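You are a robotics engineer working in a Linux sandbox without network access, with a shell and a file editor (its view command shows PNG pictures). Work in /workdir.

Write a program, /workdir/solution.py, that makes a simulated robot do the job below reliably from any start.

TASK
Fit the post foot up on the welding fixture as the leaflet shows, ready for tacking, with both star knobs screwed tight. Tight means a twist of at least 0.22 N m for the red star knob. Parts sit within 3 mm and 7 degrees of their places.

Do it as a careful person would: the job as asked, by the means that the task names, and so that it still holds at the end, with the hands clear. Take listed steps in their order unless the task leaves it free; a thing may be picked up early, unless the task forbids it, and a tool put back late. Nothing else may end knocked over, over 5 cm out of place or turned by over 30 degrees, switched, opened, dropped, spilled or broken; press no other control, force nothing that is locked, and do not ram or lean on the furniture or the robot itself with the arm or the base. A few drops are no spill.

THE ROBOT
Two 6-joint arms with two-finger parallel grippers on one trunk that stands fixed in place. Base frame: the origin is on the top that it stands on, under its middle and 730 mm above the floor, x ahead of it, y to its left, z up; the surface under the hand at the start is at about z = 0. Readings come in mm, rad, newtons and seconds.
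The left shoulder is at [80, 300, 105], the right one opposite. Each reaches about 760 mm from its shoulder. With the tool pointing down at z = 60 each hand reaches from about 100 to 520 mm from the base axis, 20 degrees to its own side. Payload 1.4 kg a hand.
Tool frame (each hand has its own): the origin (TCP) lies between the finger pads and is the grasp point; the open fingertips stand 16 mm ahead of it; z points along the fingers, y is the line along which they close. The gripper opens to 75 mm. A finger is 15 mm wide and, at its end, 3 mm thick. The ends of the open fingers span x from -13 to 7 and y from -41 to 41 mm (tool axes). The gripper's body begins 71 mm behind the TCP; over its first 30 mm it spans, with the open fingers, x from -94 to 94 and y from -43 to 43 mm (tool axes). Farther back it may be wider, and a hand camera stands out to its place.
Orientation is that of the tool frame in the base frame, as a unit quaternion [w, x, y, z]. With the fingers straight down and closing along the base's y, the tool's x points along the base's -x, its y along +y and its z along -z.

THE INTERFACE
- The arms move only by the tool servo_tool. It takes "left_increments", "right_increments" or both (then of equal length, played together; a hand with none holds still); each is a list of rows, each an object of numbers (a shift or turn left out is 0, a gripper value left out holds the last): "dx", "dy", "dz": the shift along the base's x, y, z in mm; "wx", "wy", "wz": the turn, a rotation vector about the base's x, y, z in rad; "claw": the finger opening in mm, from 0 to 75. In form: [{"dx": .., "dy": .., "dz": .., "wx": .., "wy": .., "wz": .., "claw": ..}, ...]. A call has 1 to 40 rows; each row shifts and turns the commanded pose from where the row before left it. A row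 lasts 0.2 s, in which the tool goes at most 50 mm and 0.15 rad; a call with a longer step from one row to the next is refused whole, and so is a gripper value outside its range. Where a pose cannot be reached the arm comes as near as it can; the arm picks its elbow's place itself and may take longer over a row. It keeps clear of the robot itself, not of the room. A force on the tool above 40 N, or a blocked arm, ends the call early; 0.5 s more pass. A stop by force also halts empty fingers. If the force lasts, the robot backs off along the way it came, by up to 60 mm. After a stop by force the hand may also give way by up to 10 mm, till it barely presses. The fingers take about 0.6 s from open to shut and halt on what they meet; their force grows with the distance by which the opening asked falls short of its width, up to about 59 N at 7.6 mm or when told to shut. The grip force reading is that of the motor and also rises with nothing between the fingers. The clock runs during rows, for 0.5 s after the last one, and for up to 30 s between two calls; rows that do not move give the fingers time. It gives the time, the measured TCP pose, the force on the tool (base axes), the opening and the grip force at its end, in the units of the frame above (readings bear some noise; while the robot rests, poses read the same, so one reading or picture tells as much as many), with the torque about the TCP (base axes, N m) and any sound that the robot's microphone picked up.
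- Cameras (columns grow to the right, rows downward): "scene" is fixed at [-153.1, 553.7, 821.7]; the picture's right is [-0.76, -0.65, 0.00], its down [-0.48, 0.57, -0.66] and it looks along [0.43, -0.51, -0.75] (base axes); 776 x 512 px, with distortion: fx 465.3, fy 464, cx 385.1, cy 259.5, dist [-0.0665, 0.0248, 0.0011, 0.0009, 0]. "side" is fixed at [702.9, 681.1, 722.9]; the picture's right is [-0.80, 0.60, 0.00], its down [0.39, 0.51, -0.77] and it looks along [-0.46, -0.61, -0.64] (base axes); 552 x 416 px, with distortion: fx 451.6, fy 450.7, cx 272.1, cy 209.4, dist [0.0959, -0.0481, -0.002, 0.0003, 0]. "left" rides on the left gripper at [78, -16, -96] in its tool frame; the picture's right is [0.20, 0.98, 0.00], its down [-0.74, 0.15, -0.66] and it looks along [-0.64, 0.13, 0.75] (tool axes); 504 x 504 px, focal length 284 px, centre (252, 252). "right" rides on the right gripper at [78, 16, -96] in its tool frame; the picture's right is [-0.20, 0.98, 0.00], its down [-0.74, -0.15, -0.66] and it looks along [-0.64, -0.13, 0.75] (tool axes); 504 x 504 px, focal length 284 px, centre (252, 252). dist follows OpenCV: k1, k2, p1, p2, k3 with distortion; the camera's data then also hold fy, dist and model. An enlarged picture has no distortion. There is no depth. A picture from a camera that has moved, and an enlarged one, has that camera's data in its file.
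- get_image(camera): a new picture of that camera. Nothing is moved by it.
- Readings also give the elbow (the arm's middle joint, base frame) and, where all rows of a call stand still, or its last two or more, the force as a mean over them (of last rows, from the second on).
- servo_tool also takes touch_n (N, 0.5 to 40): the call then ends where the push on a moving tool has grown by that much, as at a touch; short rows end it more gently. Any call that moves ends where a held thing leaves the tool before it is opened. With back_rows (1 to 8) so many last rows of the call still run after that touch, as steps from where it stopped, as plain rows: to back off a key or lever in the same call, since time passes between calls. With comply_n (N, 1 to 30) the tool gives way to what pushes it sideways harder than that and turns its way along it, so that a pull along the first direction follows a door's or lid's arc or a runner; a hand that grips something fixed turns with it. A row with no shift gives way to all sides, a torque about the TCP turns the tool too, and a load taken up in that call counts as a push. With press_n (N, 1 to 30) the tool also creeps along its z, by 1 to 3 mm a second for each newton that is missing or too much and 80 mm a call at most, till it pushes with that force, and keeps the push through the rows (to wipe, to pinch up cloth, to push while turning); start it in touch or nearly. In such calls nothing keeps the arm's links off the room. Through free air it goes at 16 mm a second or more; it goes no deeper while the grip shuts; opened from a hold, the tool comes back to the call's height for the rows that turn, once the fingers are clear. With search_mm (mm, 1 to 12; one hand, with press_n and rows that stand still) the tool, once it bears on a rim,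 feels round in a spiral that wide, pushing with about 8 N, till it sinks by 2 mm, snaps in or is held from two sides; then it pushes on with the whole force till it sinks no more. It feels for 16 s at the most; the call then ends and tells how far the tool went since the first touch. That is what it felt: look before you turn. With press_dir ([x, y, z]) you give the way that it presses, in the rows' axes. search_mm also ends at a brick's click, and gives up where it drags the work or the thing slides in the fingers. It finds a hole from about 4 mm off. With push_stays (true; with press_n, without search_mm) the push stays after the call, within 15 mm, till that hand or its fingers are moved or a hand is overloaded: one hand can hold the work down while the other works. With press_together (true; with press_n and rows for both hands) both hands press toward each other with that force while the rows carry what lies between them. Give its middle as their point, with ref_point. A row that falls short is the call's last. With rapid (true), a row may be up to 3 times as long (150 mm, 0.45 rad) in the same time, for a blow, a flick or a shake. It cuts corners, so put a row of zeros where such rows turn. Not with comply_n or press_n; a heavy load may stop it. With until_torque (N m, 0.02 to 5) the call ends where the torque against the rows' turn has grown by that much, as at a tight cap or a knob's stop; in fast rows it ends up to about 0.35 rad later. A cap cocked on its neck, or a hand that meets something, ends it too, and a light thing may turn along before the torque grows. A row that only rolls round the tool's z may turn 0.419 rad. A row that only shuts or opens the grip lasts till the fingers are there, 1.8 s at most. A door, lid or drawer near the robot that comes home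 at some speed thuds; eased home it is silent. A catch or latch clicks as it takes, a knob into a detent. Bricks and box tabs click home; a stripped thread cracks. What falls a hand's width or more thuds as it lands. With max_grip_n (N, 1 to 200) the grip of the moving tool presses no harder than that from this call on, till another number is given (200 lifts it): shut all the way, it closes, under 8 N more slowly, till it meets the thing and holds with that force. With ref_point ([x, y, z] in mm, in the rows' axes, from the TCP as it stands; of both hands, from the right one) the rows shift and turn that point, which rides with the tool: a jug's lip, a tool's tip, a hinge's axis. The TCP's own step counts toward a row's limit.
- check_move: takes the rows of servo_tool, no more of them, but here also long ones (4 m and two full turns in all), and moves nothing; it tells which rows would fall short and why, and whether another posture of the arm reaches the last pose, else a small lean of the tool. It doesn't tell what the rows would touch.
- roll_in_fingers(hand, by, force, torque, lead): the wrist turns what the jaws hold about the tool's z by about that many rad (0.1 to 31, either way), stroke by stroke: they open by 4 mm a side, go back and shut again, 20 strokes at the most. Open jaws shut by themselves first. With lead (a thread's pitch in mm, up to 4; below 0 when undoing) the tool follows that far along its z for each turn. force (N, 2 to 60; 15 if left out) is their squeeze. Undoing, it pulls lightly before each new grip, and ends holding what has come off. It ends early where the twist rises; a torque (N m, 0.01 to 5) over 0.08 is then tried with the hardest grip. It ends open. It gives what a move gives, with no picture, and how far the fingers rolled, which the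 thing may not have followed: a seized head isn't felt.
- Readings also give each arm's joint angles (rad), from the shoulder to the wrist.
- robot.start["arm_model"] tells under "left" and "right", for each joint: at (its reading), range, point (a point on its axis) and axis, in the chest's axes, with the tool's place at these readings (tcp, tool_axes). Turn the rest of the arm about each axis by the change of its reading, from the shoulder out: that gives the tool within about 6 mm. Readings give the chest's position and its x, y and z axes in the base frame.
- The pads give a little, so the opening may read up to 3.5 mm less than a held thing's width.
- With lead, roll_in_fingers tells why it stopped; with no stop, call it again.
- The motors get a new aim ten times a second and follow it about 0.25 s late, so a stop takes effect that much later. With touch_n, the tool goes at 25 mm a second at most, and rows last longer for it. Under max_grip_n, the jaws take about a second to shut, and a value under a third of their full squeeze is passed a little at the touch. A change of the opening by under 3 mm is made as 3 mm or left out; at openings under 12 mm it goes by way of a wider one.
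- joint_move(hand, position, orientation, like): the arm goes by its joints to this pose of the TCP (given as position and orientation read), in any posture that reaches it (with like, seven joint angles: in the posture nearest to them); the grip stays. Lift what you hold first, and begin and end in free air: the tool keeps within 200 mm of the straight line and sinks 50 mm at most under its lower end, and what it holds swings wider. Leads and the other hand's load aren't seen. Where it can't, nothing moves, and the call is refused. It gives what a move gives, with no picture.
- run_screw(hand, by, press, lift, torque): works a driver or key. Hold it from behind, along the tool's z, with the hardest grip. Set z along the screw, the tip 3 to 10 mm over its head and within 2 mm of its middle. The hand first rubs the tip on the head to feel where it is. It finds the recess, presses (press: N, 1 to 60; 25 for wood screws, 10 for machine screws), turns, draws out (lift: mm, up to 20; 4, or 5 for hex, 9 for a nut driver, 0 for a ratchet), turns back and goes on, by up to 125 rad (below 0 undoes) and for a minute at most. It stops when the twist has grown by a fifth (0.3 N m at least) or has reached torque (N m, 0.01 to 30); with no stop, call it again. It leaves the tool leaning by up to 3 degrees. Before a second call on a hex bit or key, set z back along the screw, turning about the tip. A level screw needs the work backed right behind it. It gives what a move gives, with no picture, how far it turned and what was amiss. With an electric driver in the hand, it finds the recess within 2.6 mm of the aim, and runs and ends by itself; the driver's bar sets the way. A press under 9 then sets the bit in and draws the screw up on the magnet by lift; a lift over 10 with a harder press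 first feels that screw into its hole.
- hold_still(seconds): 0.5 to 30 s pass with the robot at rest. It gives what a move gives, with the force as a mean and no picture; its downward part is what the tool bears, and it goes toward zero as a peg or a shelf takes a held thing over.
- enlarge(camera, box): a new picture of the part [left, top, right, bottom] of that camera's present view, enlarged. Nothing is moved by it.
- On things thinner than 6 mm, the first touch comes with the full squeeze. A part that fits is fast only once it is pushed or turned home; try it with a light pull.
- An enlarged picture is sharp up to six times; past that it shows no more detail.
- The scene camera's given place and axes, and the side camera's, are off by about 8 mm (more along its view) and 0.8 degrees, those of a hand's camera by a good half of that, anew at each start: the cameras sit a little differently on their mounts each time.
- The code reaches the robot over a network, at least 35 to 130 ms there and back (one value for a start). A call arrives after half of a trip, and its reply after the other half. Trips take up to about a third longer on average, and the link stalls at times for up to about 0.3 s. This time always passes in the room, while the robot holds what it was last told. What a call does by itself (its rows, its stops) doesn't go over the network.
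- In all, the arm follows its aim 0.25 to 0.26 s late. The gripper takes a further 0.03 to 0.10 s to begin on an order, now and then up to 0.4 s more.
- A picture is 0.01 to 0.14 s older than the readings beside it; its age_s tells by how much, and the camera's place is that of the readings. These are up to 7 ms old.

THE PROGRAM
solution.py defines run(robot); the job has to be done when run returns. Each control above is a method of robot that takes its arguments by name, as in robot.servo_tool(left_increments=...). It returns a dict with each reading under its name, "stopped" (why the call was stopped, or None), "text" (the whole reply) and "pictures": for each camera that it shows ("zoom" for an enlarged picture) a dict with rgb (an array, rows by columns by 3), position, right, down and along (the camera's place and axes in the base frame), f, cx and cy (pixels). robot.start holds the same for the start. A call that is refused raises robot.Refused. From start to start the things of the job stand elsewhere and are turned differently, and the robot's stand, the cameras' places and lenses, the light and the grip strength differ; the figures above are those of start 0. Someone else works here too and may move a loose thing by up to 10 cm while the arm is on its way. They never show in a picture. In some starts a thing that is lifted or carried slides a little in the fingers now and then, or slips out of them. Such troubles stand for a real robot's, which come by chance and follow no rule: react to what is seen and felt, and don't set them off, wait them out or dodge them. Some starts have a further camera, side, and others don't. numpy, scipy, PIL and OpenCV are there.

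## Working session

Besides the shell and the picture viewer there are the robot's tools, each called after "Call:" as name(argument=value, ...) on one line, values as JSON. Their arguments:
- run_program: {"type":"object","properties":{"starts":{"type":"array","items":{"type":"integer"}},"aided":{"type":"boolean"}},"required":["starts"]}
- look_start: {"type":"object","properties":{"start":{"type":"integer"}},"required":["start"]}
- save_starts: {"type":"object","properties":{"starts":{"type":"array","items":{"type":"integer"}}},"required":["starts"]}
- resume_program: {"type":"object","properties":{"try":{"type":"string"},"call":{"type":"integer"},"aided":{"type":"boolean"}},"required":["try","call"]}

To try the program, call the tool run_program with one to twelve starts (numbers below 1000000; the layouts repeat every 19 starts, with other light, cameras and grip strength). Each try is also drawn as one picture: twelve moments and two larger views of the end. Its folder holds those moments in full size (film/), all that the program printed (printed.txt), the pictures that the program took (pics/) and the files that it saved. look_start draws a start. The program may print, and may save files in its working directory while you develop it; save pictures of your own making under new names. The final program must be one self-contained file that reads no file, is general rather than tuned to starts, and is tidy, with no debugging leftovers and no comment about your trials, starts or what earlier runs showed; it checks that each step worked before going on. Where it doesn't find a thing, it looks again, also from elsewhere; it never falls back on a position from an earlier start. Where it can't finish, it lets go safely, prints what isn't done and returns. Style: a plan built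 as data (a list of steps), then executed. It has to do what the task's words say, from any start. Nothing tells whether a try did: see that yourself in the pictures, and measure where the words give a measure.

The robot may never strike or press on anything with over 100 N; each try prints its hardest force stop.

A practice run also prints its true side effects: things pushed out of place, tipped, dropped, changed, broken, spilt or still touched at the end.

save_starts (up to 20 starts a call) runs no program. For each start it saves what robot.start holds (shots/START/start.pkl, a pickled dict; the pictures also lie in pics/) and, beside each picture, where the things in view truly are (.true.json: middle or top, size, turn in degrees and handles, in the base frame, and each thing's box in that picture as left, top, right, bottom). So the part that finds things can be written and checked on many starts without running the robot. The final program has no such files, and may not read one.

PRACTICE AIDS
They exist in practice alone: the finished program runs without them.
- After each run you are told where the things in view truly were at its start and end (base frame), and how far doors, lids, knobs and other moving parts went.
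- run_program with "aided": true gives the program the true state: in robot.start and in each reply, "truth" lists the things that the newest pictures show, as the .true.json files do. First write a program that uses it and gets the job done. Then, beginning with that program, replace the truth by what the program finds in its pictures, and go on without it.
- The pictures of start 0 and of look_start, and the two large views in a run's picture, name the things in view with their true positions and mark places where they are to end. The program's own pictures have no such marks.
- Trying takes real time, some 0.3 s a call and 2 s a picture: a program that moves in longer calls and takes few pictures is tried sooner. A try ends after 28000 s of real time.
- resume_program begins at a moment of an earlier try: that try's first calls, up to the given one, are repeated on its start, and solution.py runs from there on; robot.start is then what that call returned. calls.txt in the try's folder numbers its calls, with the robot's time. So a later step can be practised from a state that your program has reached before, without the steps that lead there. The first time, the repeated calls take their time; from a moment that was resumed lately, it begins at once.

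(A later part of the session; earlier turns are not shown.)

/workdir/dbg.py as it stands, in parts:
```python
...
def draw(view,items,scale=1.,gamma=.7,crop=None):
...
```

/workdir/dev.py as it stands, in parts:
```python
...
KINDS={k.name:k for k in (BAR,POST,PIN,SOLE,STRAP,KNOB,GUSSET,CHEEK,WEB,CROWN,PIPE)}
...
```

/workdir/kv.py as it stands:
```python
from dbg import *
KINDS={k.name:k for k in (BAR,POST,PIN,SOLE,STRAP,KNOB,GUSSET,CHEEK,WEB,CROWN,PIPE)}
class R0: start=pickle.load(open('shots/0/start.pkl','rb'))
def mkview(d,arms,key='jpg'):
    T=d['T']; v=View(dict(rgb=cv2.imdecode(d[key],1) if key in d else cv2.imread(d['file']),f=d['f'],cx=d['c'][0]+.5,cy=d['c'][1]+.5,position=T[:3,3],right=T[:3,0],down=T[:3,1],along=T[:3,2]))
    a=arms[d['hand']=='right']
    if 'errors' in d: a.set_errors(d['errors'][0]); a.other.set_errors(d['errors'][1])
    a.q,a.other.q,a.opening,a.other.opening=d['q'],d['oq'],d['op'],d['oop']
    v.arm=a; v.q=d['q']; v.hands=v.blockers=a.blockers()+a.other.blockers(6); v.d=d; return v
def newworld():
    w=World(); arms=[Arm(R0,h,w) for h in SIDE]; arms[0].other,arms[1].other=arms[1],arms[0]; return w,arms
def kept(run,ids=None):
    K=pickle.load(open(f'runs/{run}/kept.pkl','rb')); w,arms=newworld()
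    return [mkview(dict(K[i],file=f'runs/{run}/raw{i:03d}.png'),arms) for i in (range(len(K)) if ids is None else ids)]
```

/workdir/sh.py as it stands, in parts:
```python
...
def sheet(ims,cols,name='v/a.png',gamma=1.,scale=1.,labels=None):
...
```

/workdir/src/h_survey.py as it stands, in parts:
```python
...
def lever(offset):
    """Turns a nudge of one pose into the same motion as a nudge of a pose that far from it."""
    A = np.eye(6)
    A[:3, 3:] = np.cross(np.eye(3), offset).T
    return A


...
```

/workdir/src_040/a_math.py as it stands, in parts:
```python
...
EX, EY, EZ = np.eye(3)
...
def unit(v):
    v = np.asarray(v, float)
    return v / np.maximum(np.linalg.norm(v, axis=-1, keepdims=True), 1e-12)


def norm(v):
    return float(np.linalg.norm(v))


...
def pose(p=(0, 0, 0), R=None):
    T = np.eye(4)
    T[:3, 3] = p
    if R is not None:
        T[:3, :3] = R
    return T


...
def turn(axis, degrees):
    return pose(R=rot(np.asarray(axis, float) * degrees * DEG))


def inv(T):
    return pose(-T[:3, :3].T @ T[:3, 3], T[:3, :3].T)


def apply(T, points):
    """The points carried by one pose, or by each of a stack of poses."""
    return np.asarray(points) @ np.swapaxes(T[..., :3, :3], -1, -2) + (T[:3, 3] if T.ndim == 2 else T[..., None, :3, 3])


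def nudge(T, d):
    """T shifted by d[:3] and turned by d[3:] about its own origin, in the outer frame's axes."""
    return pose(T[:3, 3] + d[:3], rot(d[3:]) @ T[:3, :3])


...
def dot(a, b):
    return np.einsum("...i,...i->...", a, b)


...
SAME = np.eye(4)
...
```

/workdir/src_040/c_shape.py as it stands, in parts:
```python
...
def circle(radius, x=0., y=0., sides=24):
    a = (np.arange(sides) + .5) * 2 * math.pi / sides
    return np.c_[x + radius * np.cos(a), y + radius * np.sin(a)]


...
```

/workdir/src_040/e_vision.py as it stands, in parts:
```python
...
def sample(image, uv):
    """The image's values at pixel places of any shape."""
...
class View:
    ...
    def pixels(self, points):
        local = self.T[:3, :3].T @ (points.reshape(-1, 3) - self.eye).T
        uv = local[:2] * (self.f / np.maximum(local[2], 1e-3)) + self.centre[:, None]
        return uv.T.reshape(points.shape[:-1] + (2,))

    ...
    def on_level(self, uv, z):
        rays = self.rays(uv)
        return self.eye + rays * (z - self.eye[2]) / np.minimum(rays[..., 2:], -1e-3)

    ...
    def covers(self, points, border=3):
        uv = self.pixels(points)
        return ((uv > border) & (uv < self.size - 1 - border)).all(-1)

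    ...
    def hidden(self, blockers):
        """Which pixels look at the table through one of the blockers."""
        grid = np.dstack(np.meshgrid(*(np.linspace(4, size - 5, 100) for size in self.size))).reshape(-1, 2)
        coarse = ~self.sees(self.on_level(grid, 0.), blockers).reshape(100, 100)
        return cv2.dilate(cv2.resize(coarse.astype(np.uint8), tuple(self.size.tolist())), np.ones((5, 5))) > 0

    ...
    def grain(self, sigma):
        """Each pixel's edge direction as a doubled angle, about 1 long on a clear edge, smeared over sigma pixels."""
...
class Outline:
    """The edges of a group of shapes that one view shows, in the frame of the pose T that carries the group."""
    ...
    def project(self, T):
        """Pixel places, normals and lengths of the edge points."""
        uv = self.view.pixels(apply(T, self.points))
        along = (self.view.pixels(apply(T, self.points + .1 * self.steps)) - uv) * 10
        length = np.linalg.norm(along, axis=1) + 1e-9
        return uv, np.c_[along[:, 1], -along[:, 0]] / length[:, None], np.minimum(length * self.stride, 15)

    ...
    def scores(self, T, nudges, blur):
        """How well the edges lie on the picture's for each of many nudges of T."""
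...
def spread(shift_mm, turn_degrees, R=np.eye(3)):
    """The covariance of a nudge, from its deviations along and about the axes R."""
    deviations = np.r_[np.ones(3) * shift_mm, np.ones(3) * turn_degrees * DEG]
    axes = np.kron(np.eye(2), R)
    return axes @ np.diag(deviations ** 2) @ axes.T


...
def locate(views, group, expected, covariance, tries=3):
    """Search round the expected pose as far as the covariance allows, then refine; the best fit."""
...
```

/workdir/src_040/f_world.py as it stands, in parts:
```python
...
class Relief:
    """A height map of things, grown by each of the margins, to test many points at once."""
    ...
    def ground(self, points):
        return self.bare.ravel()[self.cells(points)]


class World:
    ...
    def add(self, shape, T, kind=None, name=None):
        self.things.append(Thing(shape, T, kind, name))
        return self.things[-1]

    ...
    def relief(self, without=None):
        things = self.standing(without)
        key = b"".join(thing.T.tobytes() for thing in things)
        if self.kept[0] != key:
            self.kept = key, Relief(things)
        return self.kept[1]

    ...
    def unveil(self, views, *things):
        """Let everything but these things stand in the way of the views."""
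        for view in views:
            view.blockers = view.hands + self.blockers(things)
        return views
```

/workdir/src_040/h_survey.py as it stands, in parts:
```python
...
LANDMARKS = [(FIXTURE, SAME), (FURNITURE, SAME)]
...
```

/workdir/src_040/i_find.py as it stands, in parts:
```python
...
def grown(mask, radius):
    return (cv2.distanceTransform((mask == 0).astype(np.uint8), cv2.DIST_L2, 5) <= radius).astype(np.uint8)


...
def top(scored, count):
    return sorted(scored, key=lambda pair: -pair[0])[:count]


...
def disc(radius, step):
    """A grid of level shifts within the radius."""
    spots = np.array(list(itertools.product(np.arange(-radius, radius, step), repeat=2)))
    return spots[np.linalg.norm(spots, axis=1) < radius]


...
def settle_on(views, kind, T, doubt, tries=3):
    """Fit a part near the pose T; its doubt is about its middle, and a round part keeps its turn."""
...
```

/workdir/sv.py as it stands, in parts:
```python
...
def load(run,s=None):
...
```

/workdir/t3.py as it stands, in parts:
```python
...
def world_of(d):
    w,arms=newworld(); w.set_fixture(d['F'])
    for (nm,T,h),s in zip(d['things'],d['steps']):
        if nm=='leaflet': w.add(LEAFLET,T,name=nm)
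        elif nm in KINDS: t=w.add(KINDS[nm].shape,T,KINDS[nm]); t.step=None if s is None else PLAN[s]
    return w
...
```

```bash
cd /workdir && cat > u5.py <<'E'
from t3 import *
import copy,time,sys,core
C=pickle.load(open('cases.pkl','rb'))
def true_of(c):
    if c['true']: return np.array(c['true'][-1][0][:3] if c['run'].endswith('40') and c['step']==11 else c['true'][0][0][:3],float)
    if c['found']: return np.array([float(x) for x in c['found'][-1].split()])
def setup(ci,n=4):
    c=C[ci]; p=true_of(c); K=pickle.load(open(f"runs/{c['run']}/kept.pkl",'rb'))
    ids=[]
    for i in c['ids']:
        e=K[i]; loc=apply(inv(e['T']),p); uv=loc[:2]/loc[2]*e['f']+e['c']
        if loc[2]>0 and (np.abs(uv-252)<215).all() and all(norm(K[j]['T'][:3,3]-e['T'][:3,3])>60 for j in ids): ids.append(i)
    ids=ids[:n]
    if not ids: return None
    V=kept(c['run'],ids); w=world_of(K[ids[0]]); kind=KINDS[c['kind']]
    if w.things[-1].kind is kind and norm(w.things[-1].middle-p)<16: w.things.pop()
    return V,w,kind,p
def bearings(view,world):
    F=world.fixture; A=lever(F[:3,3]-view.eye)
    fit=locate(world.unveil([view],*world.cell[:2]),LANDMARKS[:2],F,A@spread(1.2,.3)@A.T)
    if fit.share>.4: view.T=F@inv(fit.T)@view.T
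    return fit
class Muted(View):
    def __init__(self,view,world):
        self.__dict__.update(view.__dict__)
        self.blockers=view.hands
        outline=Outline(self,[(t.shape,t.T) for t in world.things],SAME,9999)
        known=np.zeros(self.rgb.shape[:2],np.uint8)
        known[tuple(outline.project(SAME)[0].round().astype(int).T[::-1])]=1
        scale=self.f/norm(self.eye-self.on_level(self.centre,20.))
        screens=view.hands+[(t.shape,t.T,6.) for t in world.things if not t.kind and t not in world.cell[:2]]
        open_=(grown(known,1.5+1.3*scale)==0)&~self.hidden(screens)
        self.kept=[g*open_[...,None] for g in view.slopes()]
    def slopes(self): return self.kept
if __name__=='__main__':
    ims=[]
    for ci in eval(sys.argv[1]):
        S=setup(ci)
        if not S: print(ci,'none'); continue
        V,w,kind,p=S; sh=[round(bearings(v,w).share,2) for v in V]; print(ci,kind.name,p,len(V),sh)
        for v in V[:2]:
            m=Muted(v,w); g=np.linalg.norm(m.grain(1.),axis=2); im=(255*(v.rgb/255.)**.7*.7).astype(np.uint8); im[...,1]=np.clip(im[...,1]+g*200,0,255)
            cv2.circle(im,tuple(int(x) for x in v.pixels(p)),4,(255,0,0),-1); ims.append(cv2.resize(im,(380,380),interpolation=cv2.INTER_AREA))
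    sheet(ims,4)
E
python3 u5.py "[1,3,6,14,31,43]"
```

```text
1 gusset plate [ 361. -464.   14.] 4 [0.88, 0.9, 0.89, 0.96]
3 cheek plate [ 328. -430.   40.] 4 [0.79, 0.93, 0.83, 0.88]
6 gusset plate [ 228. -228.   38.] 1 [0.85]
14 web plate [ 306. -207.   48.] 1 [0.82]
31 gusset plate [ 365. -230.   19.] 4 [0.88, 0.88, 0.88, 0.88]
43 cheek plate [ 322. -180.   39.] 4 [0.82, 0.89, 0.91, 0.9]
```

View /workdir/v/a.png

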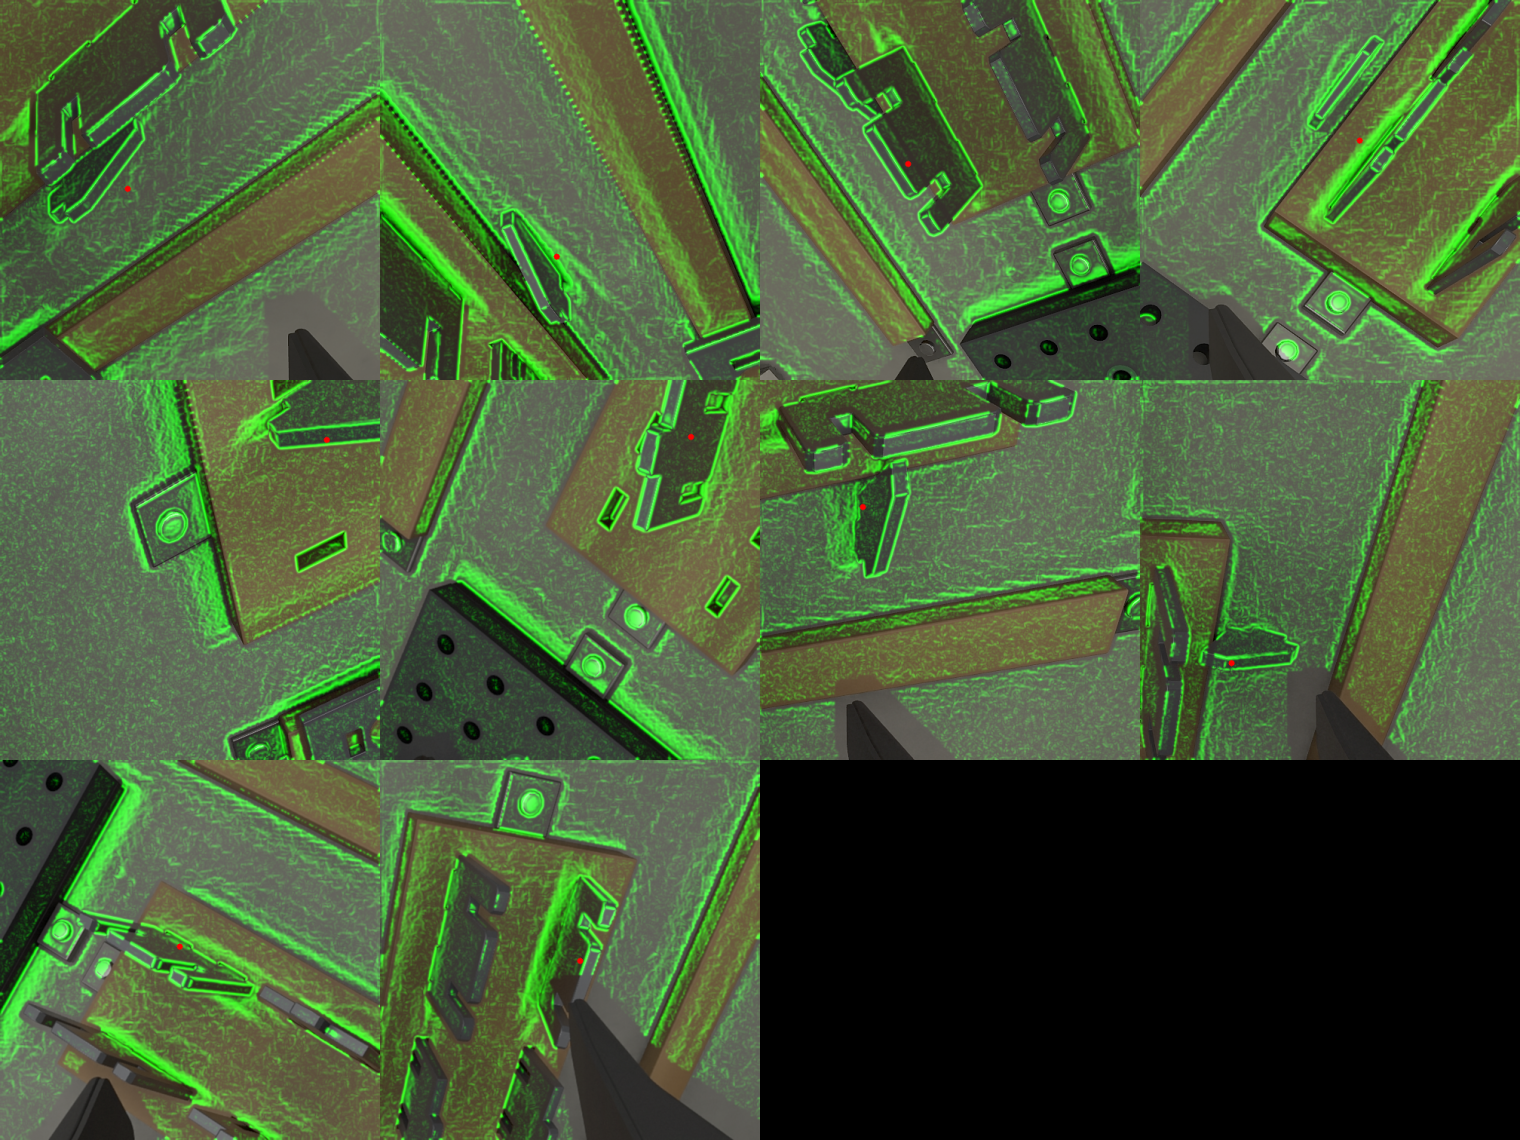

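```bash
cd /workdir && cat > u6.py <<'E'
from u5 import *
class Muted(View):
    def __init__(self,view,world):
        self.__dict__.update(view.__dict__)
        group=[(t.shape,t.T) for t in world.cell[:2]]
        for t in world.things:
            if t.kind and view.covers(t.middle,-80):
                group.append((t.shape,settle_on(world.unveil([view],t),t.kind,t.T,spread(1.5,1.5)).T))
        self.blockers=view.hands
        known=np.zeros(self.rgb.shape[:2],np.uint8)
        known[tuple(Outline(self,group,SAME,9999).project(SAME)[0].round().astype(int).T[::-1])]=1
        scale=self.f/norm(self.eye-self.on_level(self.centre,20.))
        screens=view.hands+[(t.shape,t.T,6.) for t in world.things if not t.kind and t not in world.cell[:2]]
        gx,gy=view.slopes(); energy=dot(gx,gx)+dot(gy,gy)
        sharp=grown(energy>np.maximum(.8,1.4*cv2.GaussianBlur(energy,(0,0),2.5)),1)>0
        self.open=(grown(known,1.5+1.1*scale)==0)&~self.hidden(screens)
        self.kept=[g*(self.open&sharp)[...,None] for g in (gx,gy)]
    def slopes(self): return self.kept
def hunt(views,kind,centre,radius,w,verbose=None):
    t0=time.time(); relief=Relief([t for t in w.things if not t.kind or t.step])
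    spots=centre[:2]+disc(radius,3.); spots=np.c_[spots,relief.ground(spots)]
    scored=[]; mid=kind.shape.middle
    for first in views:
        for v in views: v.blockers=[]
        sc=first.scale(centre)
        density=cv2.GaussianBlur(np.linalg.norm(first.grain(1.),axis=2),(0,0),.5*kind.shape.radius*sc)
        dens=np.max([sample(density,first.pixels(spots+EZ*h)) for h in (4,.6*kind.shape.radius)],0)
        near=spots[np.argsort(-dens)[:NS]]; place=near.mean(0); nudges=np.c_[near-place,np.zeros((len(near),3))]
        own=[]
        for rest in kind.tumbles:
            for yaw in range(0,360//(len(kind.symmetries) if abs(rest[2,2])>.99 else 1),15):
                T=turn(EZ,yaw)@rest; T=pose(place-apply(T,mid)*[1,1,0])@T
                o=Outline(first,[(kind.shape,SAME)],T,40); s=o.scores(T,nudges,2.2*sc); b=np.argmax(s)
                own.append((s[b]*o.project(T)[2].sum()**POW,nudge(T,nudges[b])))
        for s,T in top(own,NTOP):
            sight=unit(first.eye-apply(T,mid)); nudges=np.c_[np.outer(np.arange(-24,40,2.5),sight),np.zeros((26,3))]
            s=sum(Outline(v,[(kind.shape,SAME)],T,40).scores(T,nudges,2.2*v.scale(centre)) for v in views)
            scored.append((s.max(),nudge(T,nudges[np.argmax(s)])))
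    t1=time.time(); w.unveil(views); fits=[]
    for s,T in top(scored,NFIT):
        f=settle_on(views,kind,T,spread(2.5,7),2); f.s=s; fits.append(f)
    fits=[(f.share,f) for f in fits]
    out=[]
    for _,f in top(fits,3):
        g=settle_on(views,kind,f.T,spread(1.5,3)); g.s=f.s; g.rank=[x[1] for x in fits].index(f); out.append(g)
    return max(out,key=lambda f:f.share),t1-t0,time.time()-t1
NS,NTOP,NFIT,POW=400,120,24,.3
if __name__=='__main__':
    ims=[]; rng=np.random.default_rng(0)
    for ci in eval(sys.argv[1]):
        S=setup(ci,int(sys.argv[2]))
        if not S: print(ci,'none'); continue
        V,w,kind,p=S
        for v in V: bearings(v,w)
        M=[Muted(v,w) for v in V]
        f,a,b=hunt(M,kind,p+[12,-10,0],55,w)
        print(ci,kind.name,p,len(V),'->',apply(f.T,kind.shape.middle).round(),'share %.2f len %d s %.2f rank %d  t %.0f %.0f'%(f.share,f.length,f.s/len(V),f.rank,a,b),flush=True)
        for v in w.unveil(V)[:2]: ims.append(draw(v,[(kind.shape,f.T)],crop=300))
    sheet(ims,6)
E
python3 u6.py "[1,3,6,14,31,43,15,19,27]" 3
```

```text
1 gusset plate [ 361. -464.   14.] 3 -> [ 349. -469.   14.] share 0.57 len 1030 s 0.43 rank 3  t 15 2
3 cheek plate [ 328. -430.   40.] 3 -> [ 317. -436.   40.] share 0.67 len 2047 s 0.55 rank 0  t 9 2
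6 gusset plate [ 228. -228.   38.] 1 -> [ 227. -256.   -2.] share 0.43 len 96 s 0.70 rank 13  t 5 1
14 web plate [ 306. -207.   48.] 1 -> [ 308. -202.   45.] share 0.78 len 614 s 0.46 rank 17  t 3 1
31 gusset plate [ 365. -230.   19.] 3 -> [ 372. -224.   20.] share 0.58 len 778 s 0.38 rank 2  t 14 1
43 cheek plate [ 322. -180.   39.] 3 -> [ 317. -179.   40.] share 0.69 len 1587 s 0.57 rank 2  t 7 2
15 gusset plate [ 272. -579.   31.] 3 -> [ 280. -575.   31.] share 0.74 len 857 s 0.60 rank 0  t 11 1
19 web plate [ 335. -501.   46.] 3 -> [ 336. -504.   36.] share 0.76 len 1695 s 0.47 rank 7  t 7 2
27 cheek plate [ 295. -161.   38.] 3 -> [ 306. -161.   40.] share 0.33 len 946 s 0.46 rank 3  t 7 2
```

View /workdir/v/a.png

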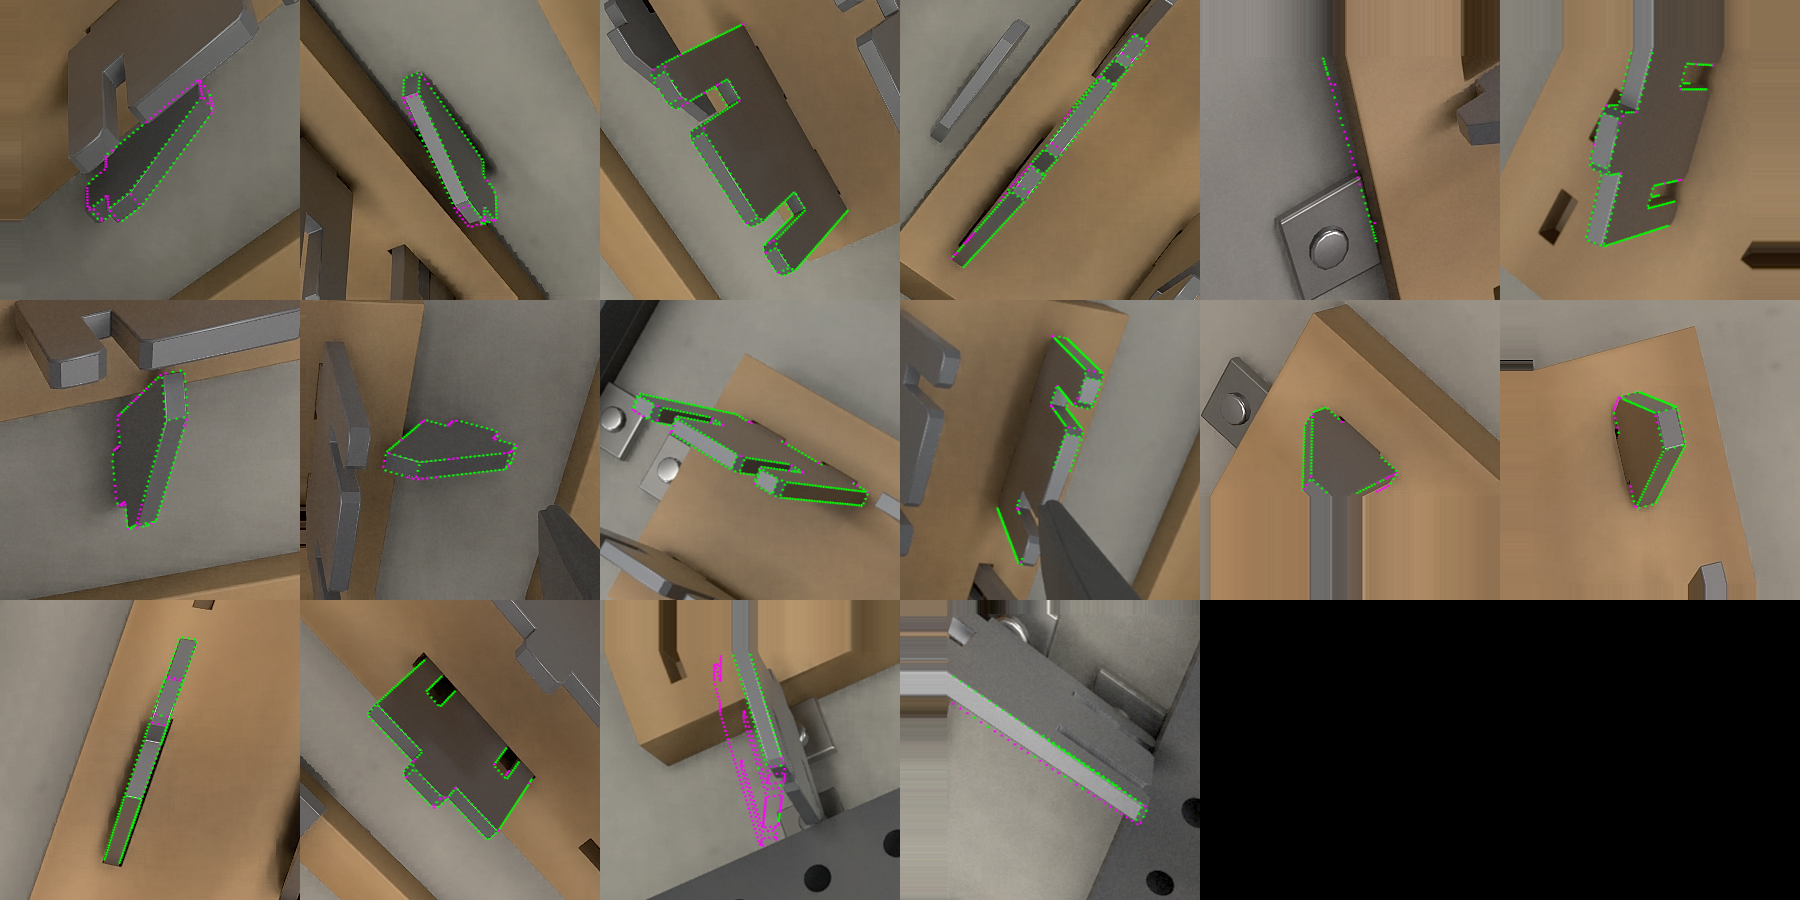

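```bash
cd /workdir && cat > u7.py <<'E'
import u6
from u6 import *
u6.NS,u6.NTOP,u6.NFIT=500,200,60
cv2.setNumThreads(1)
ims=[];lab=[]
for ci in eval(sys.argv[1]):
    if true_of(C[ci]) is None: continue
    S=setup(ci,4)
    if not S or len(S[0])<2: print(ci,'few'); continue
    V,w,kind,p=S
    for v in V: bearings(v,w)
    M=[Muted(v,w) for v in V]
    f,a,b=hunt(M,kind,p+[12,-10,0],55,w)
    line=f"{ci} {kind.name[:5]} n{len(V)} off {(apply(f.T,kind.shape.middle)-p).round()} share {f.share:.2f} len/mm {f.length/sum(v.scale(p) for v in V):.0f} rank {f.rank} t {a+b:.0f}"
    ims.append(draw(w.unveil(V)[0],[(kind.shape,f.T)],crop=300)); lab.append(ci)
    if f.share>.45:
        w.add(kind.shape,f.T,kind); M=[Muted(v,w) for v in V]; g,a,b=hunt(M,kind,p+[12,-10,0],55,w)
        line+=f' | neg {g.share:.2f} len/mm {g.length/sum(v.scale(p) for v in V):.0f} {(apply(g.T,kind.shape.middle)-p).round()}'
    print(line,flush=True)
sheet(ims,6,name=sys.argv[2],labels=lab,scale=.8)
E
export OMP_NUM_THREADS=1 OPENBLAS_NUM_THREADS=1; (python3 u7.py "range(0,47,2)" v/a.png > a.out 2>&1 &  python3 u7.py "range(1,47,2)" v/b.png > b.out 2>&1; wait); sort -n a.out b.out
```

```text
Still running in the background as job /tmp/bash_jobs.1000/3bf90e292084 (pid 11515).
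```

```bash
cd /workdir && sort -n a.out b.out; python3 -c "
import cv2,numpy as np
a,b=cv2.imread('v/a.png'),cv2.imread('v/b.png'); cv2.imwrite('v/c.png',np.vstack([a,b]))"
```

```text
0 sole  n4 off [-0.  0.  1.] share 0.50 len/mm 425 rank 1 t 24 | neg 0.24 len/mm 115 [ 61.  11. -14.]
1 gusse n4 off [-12.  -5.   0.] share 0.51 len/mm 81 rank 29 t 30 | neg 0.40 len/mm 23 [-21.  34. -21.]
2 gusse n4 off [-11.  -6.  -1.] share 0.61 len/mm 102 rank 56 t 29 | neg 0.26 len/mm 13 [ 35. -76. -12.]
3 cheek n4 off [-11.  -6.  -0.] share 0.63 len/mm 200 rank 0 t 22 | neg 0.21 len/mm 52 [ 22. -50. -25.]
4 cheek n4 off [-11.  -6.  -0.] share 0.68 len/mm 176 rank 37 t 18 | neg 0.26 len/mm 48 [ 16. -25. -27.]
5 gusse n4 off [-5.  3. -0.] share 0.58 len/mm 94 rank 16 t 24 | neg 0.39 len/mm 25 [ 53.  34. -25.]
6 few
7 cheek n2 off [ 1. -1.  0.] share 0.80 len/mm 215 rank 0 t 7 | neg 0.43 len/mm 134 [-38.   8.  20.]
8 cheek n4 off [-7.  3.  1.] share 0.68 len/mm 222 rank 4 t 17 | neg 0.19 len/mm 48 [ 49. -28.  -4.]
9 cheek n2 off [ 1.  2. -0.] share 0.76 len/mm 380 rank 3 t 6 | neg 0.31 len/mm 63 [63. -4. 45.]
10 cheek n2 off [ 1. -1.  1.] share 0.69 len/mm 336 rank 2 t 6 | neg 0.28 len/mm 58 [55. -9. 62.]
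11 web p n4 off [-6.  3.  0.] share 0.77 len/mm 169 rank 26 t 12 | neg 0.39 len/mm 21 [ -1.  33. -19.]
12 socke n2 off [ 1. -1.  1.] share 0.80 len/mm 250 rank 3 t 3 | neg 0.56 len/mm 63 [ 3. -3. -6.]
13 sole  n2 off [-0. -2.  2.] share 0.61 len/mm 542 rank 2 t 6 | neg 0.48 len/mm 142 [-17. -21. -18.]
14 few
15 gusse n4 off [ 8.  4. -0.] share 0.74 len/mm 80 rank 0 t 18 | neg 0.30 len/mm 11 [ 15.   5. -25.]
16 cheek n3 off [  1. -62.  26.] share 0.64 len/mm 129 rank 2 t 10 | neg 0.64 len/mm 223 [ 5.  3. -0.]
17 cheek n2 off [ 1. -4. -6.] share 0.74 len/mm 187 rank 4 t 7 | neg 0.28 len/mm 58 [ 58. -46. -18.]
18 cheek n2 off [7. 3. 0.] share 0.67 len/mm 337 rank 18 t 7 | neg 0.26 len/mm 70 [41. 21. 36.]
19 web p n4 off [  0.  -2. -10.] share 0.73 len/mm 167 rank 55 t 17 | neg 0.26 len/mm 58 [ 70. -55. -40.]
21 web p n2 off [-1. -0. -0.] share 0.71 len/mm 244 rank 46 t 8 | neg 0.37 len/mm 88 [ -5. -66.  -1.]
22 web p n3 off [-1. -2. -0.] share 0.77 len/mm 331 rank 7 t 11 | neg 0.15 len/mm 31 [31. -3.  5.]
23 socke n2 off [ 1. -0. -2.] share 0.65 len/mm 196 rank 0 t 4 | neg 0.55 len/mm 63 [ 5. -2. -9.]
24 gusse n2 off [ 4.  4. -0.] share 0.64 len/mm 99 rank 22 t 10 | neg 0.40 len/mm 19 [ 31. -37.  -5.]
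25 gusse n2 off [-1. -1.  0.] share 0.66 len/mm 92 rank 14 t 11 | neg 0.47 len/mm 25 [ 28. -34. -36.]
26 gusse n2 off [1. 0. 0.] share 0.73 len/mm 99 rank 37 t 12 | neg 0.51 len/mm 23 [ 27. -37. -33.]
27 cheek n4 off [ 2.  3. -0.] share 0.53 len/mm 195 rank 10 t 22 | neg 0.19 len/mm 36 [-26.  20. -26.]
29 web p n2 off [-0.  1.  2.] share 0.78 len/mm 309 rank 17 t 8 | neg 0.73 len/mm 83 [-43. -15.  23.]
30 crown n2 off [ 0.  1. -0.] share 0.78 len/mm 406 rank 3 t 6 | neg 0.27 len/mm 59 [-25. -11.   1.]
31 gusse n4 off [7. 6. 0.] share 0.59 len/mm 76 rank 20 t 26 | neg 0.86 len/mm 5 [-30.   4. -10.]
32 gusse n4 off [7. 5. 0.] share 0.58 len/mm 81 rank 1 t 23 | neg 0.97 len/mm 4 [-27.  11. -15.]
33 gusse n4 off [7. 6. 0.] share 0.60 len/mm 92 rank 17 t 27 | neg 0.93 len/mm 4 [-29.  -1. -10.]
34 cheek n2 off [ 3.  6. -1.] share 0.75 len/mm 248 rank 2 t 10 | neg 0.32 len/mm 79 [ 49. -17.  -2.]
35 web p n2 off [-0. -0.  3.] share 0.73 len/mm 290 rank 0 t 9 | neg 0.41 len/mm 79 [76.  9.  3.]
36 web p n3 off [ 8.  4. -1.] share 0.82 len/mm 254 rank 13 t 12 | neg 0.39 len/mm 76 [59. 17. -4.]
37 gusse n2 off [ 1. -0.  0.] share 0.66 len/mm 91 rank 37 t 10 | neg 0.69 len/mm 33 [ 29. -56. -38.]
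38 cheek n2 off [ 1. -1.  0.] share 0.70 len/mm 238 rank 43 t 10 | neg 0.39 len/mm 42 [ 49. -19. -16.]
39 cheek n2 off [1. 0. 1.] share 0.69 len/mm 287 rank 4 t 8 | neg 0.27 len/mm 32 [63. -9. 21.]
40 web p n3 off [-1. -2.  5.] share 0.63 len/mm 277 rank 1 t 14 | neg 0.21 len/mm 36 [-16. -13. -14.]
41 sole  n2 off [ 1. -0. -0.] share 0.70 len/mm 601 rank 22 t 8 | neg 0.42 len/mm 173 [47. 21. 21.]
42 gusse n4 off [-5. -0. -1.] share 0.59 len/mm 97 rank 5 t 28 | neg 0.57 len/mm 7 [-40. -14.  -4.]
43 cheek n4 off [-5.  0.  1.] share 0.65 len/mm 160 rank 1 t 20 | neg 0.15 len/mm 28 [-16.   9.  -3.]
44 cheek n2 off [-5.  1.  0.] share 0.69 len/mm 237 rank 1 t 9 | neg 0.28 len/mm 28 [ -3.   1. -11.]
46 web p n4 off [-1. -0.  3.] share 0.59 len/mm 174 rank 0 t 16 | neg 0.43 len/mm 38 [ 13.   9. -50.]
```

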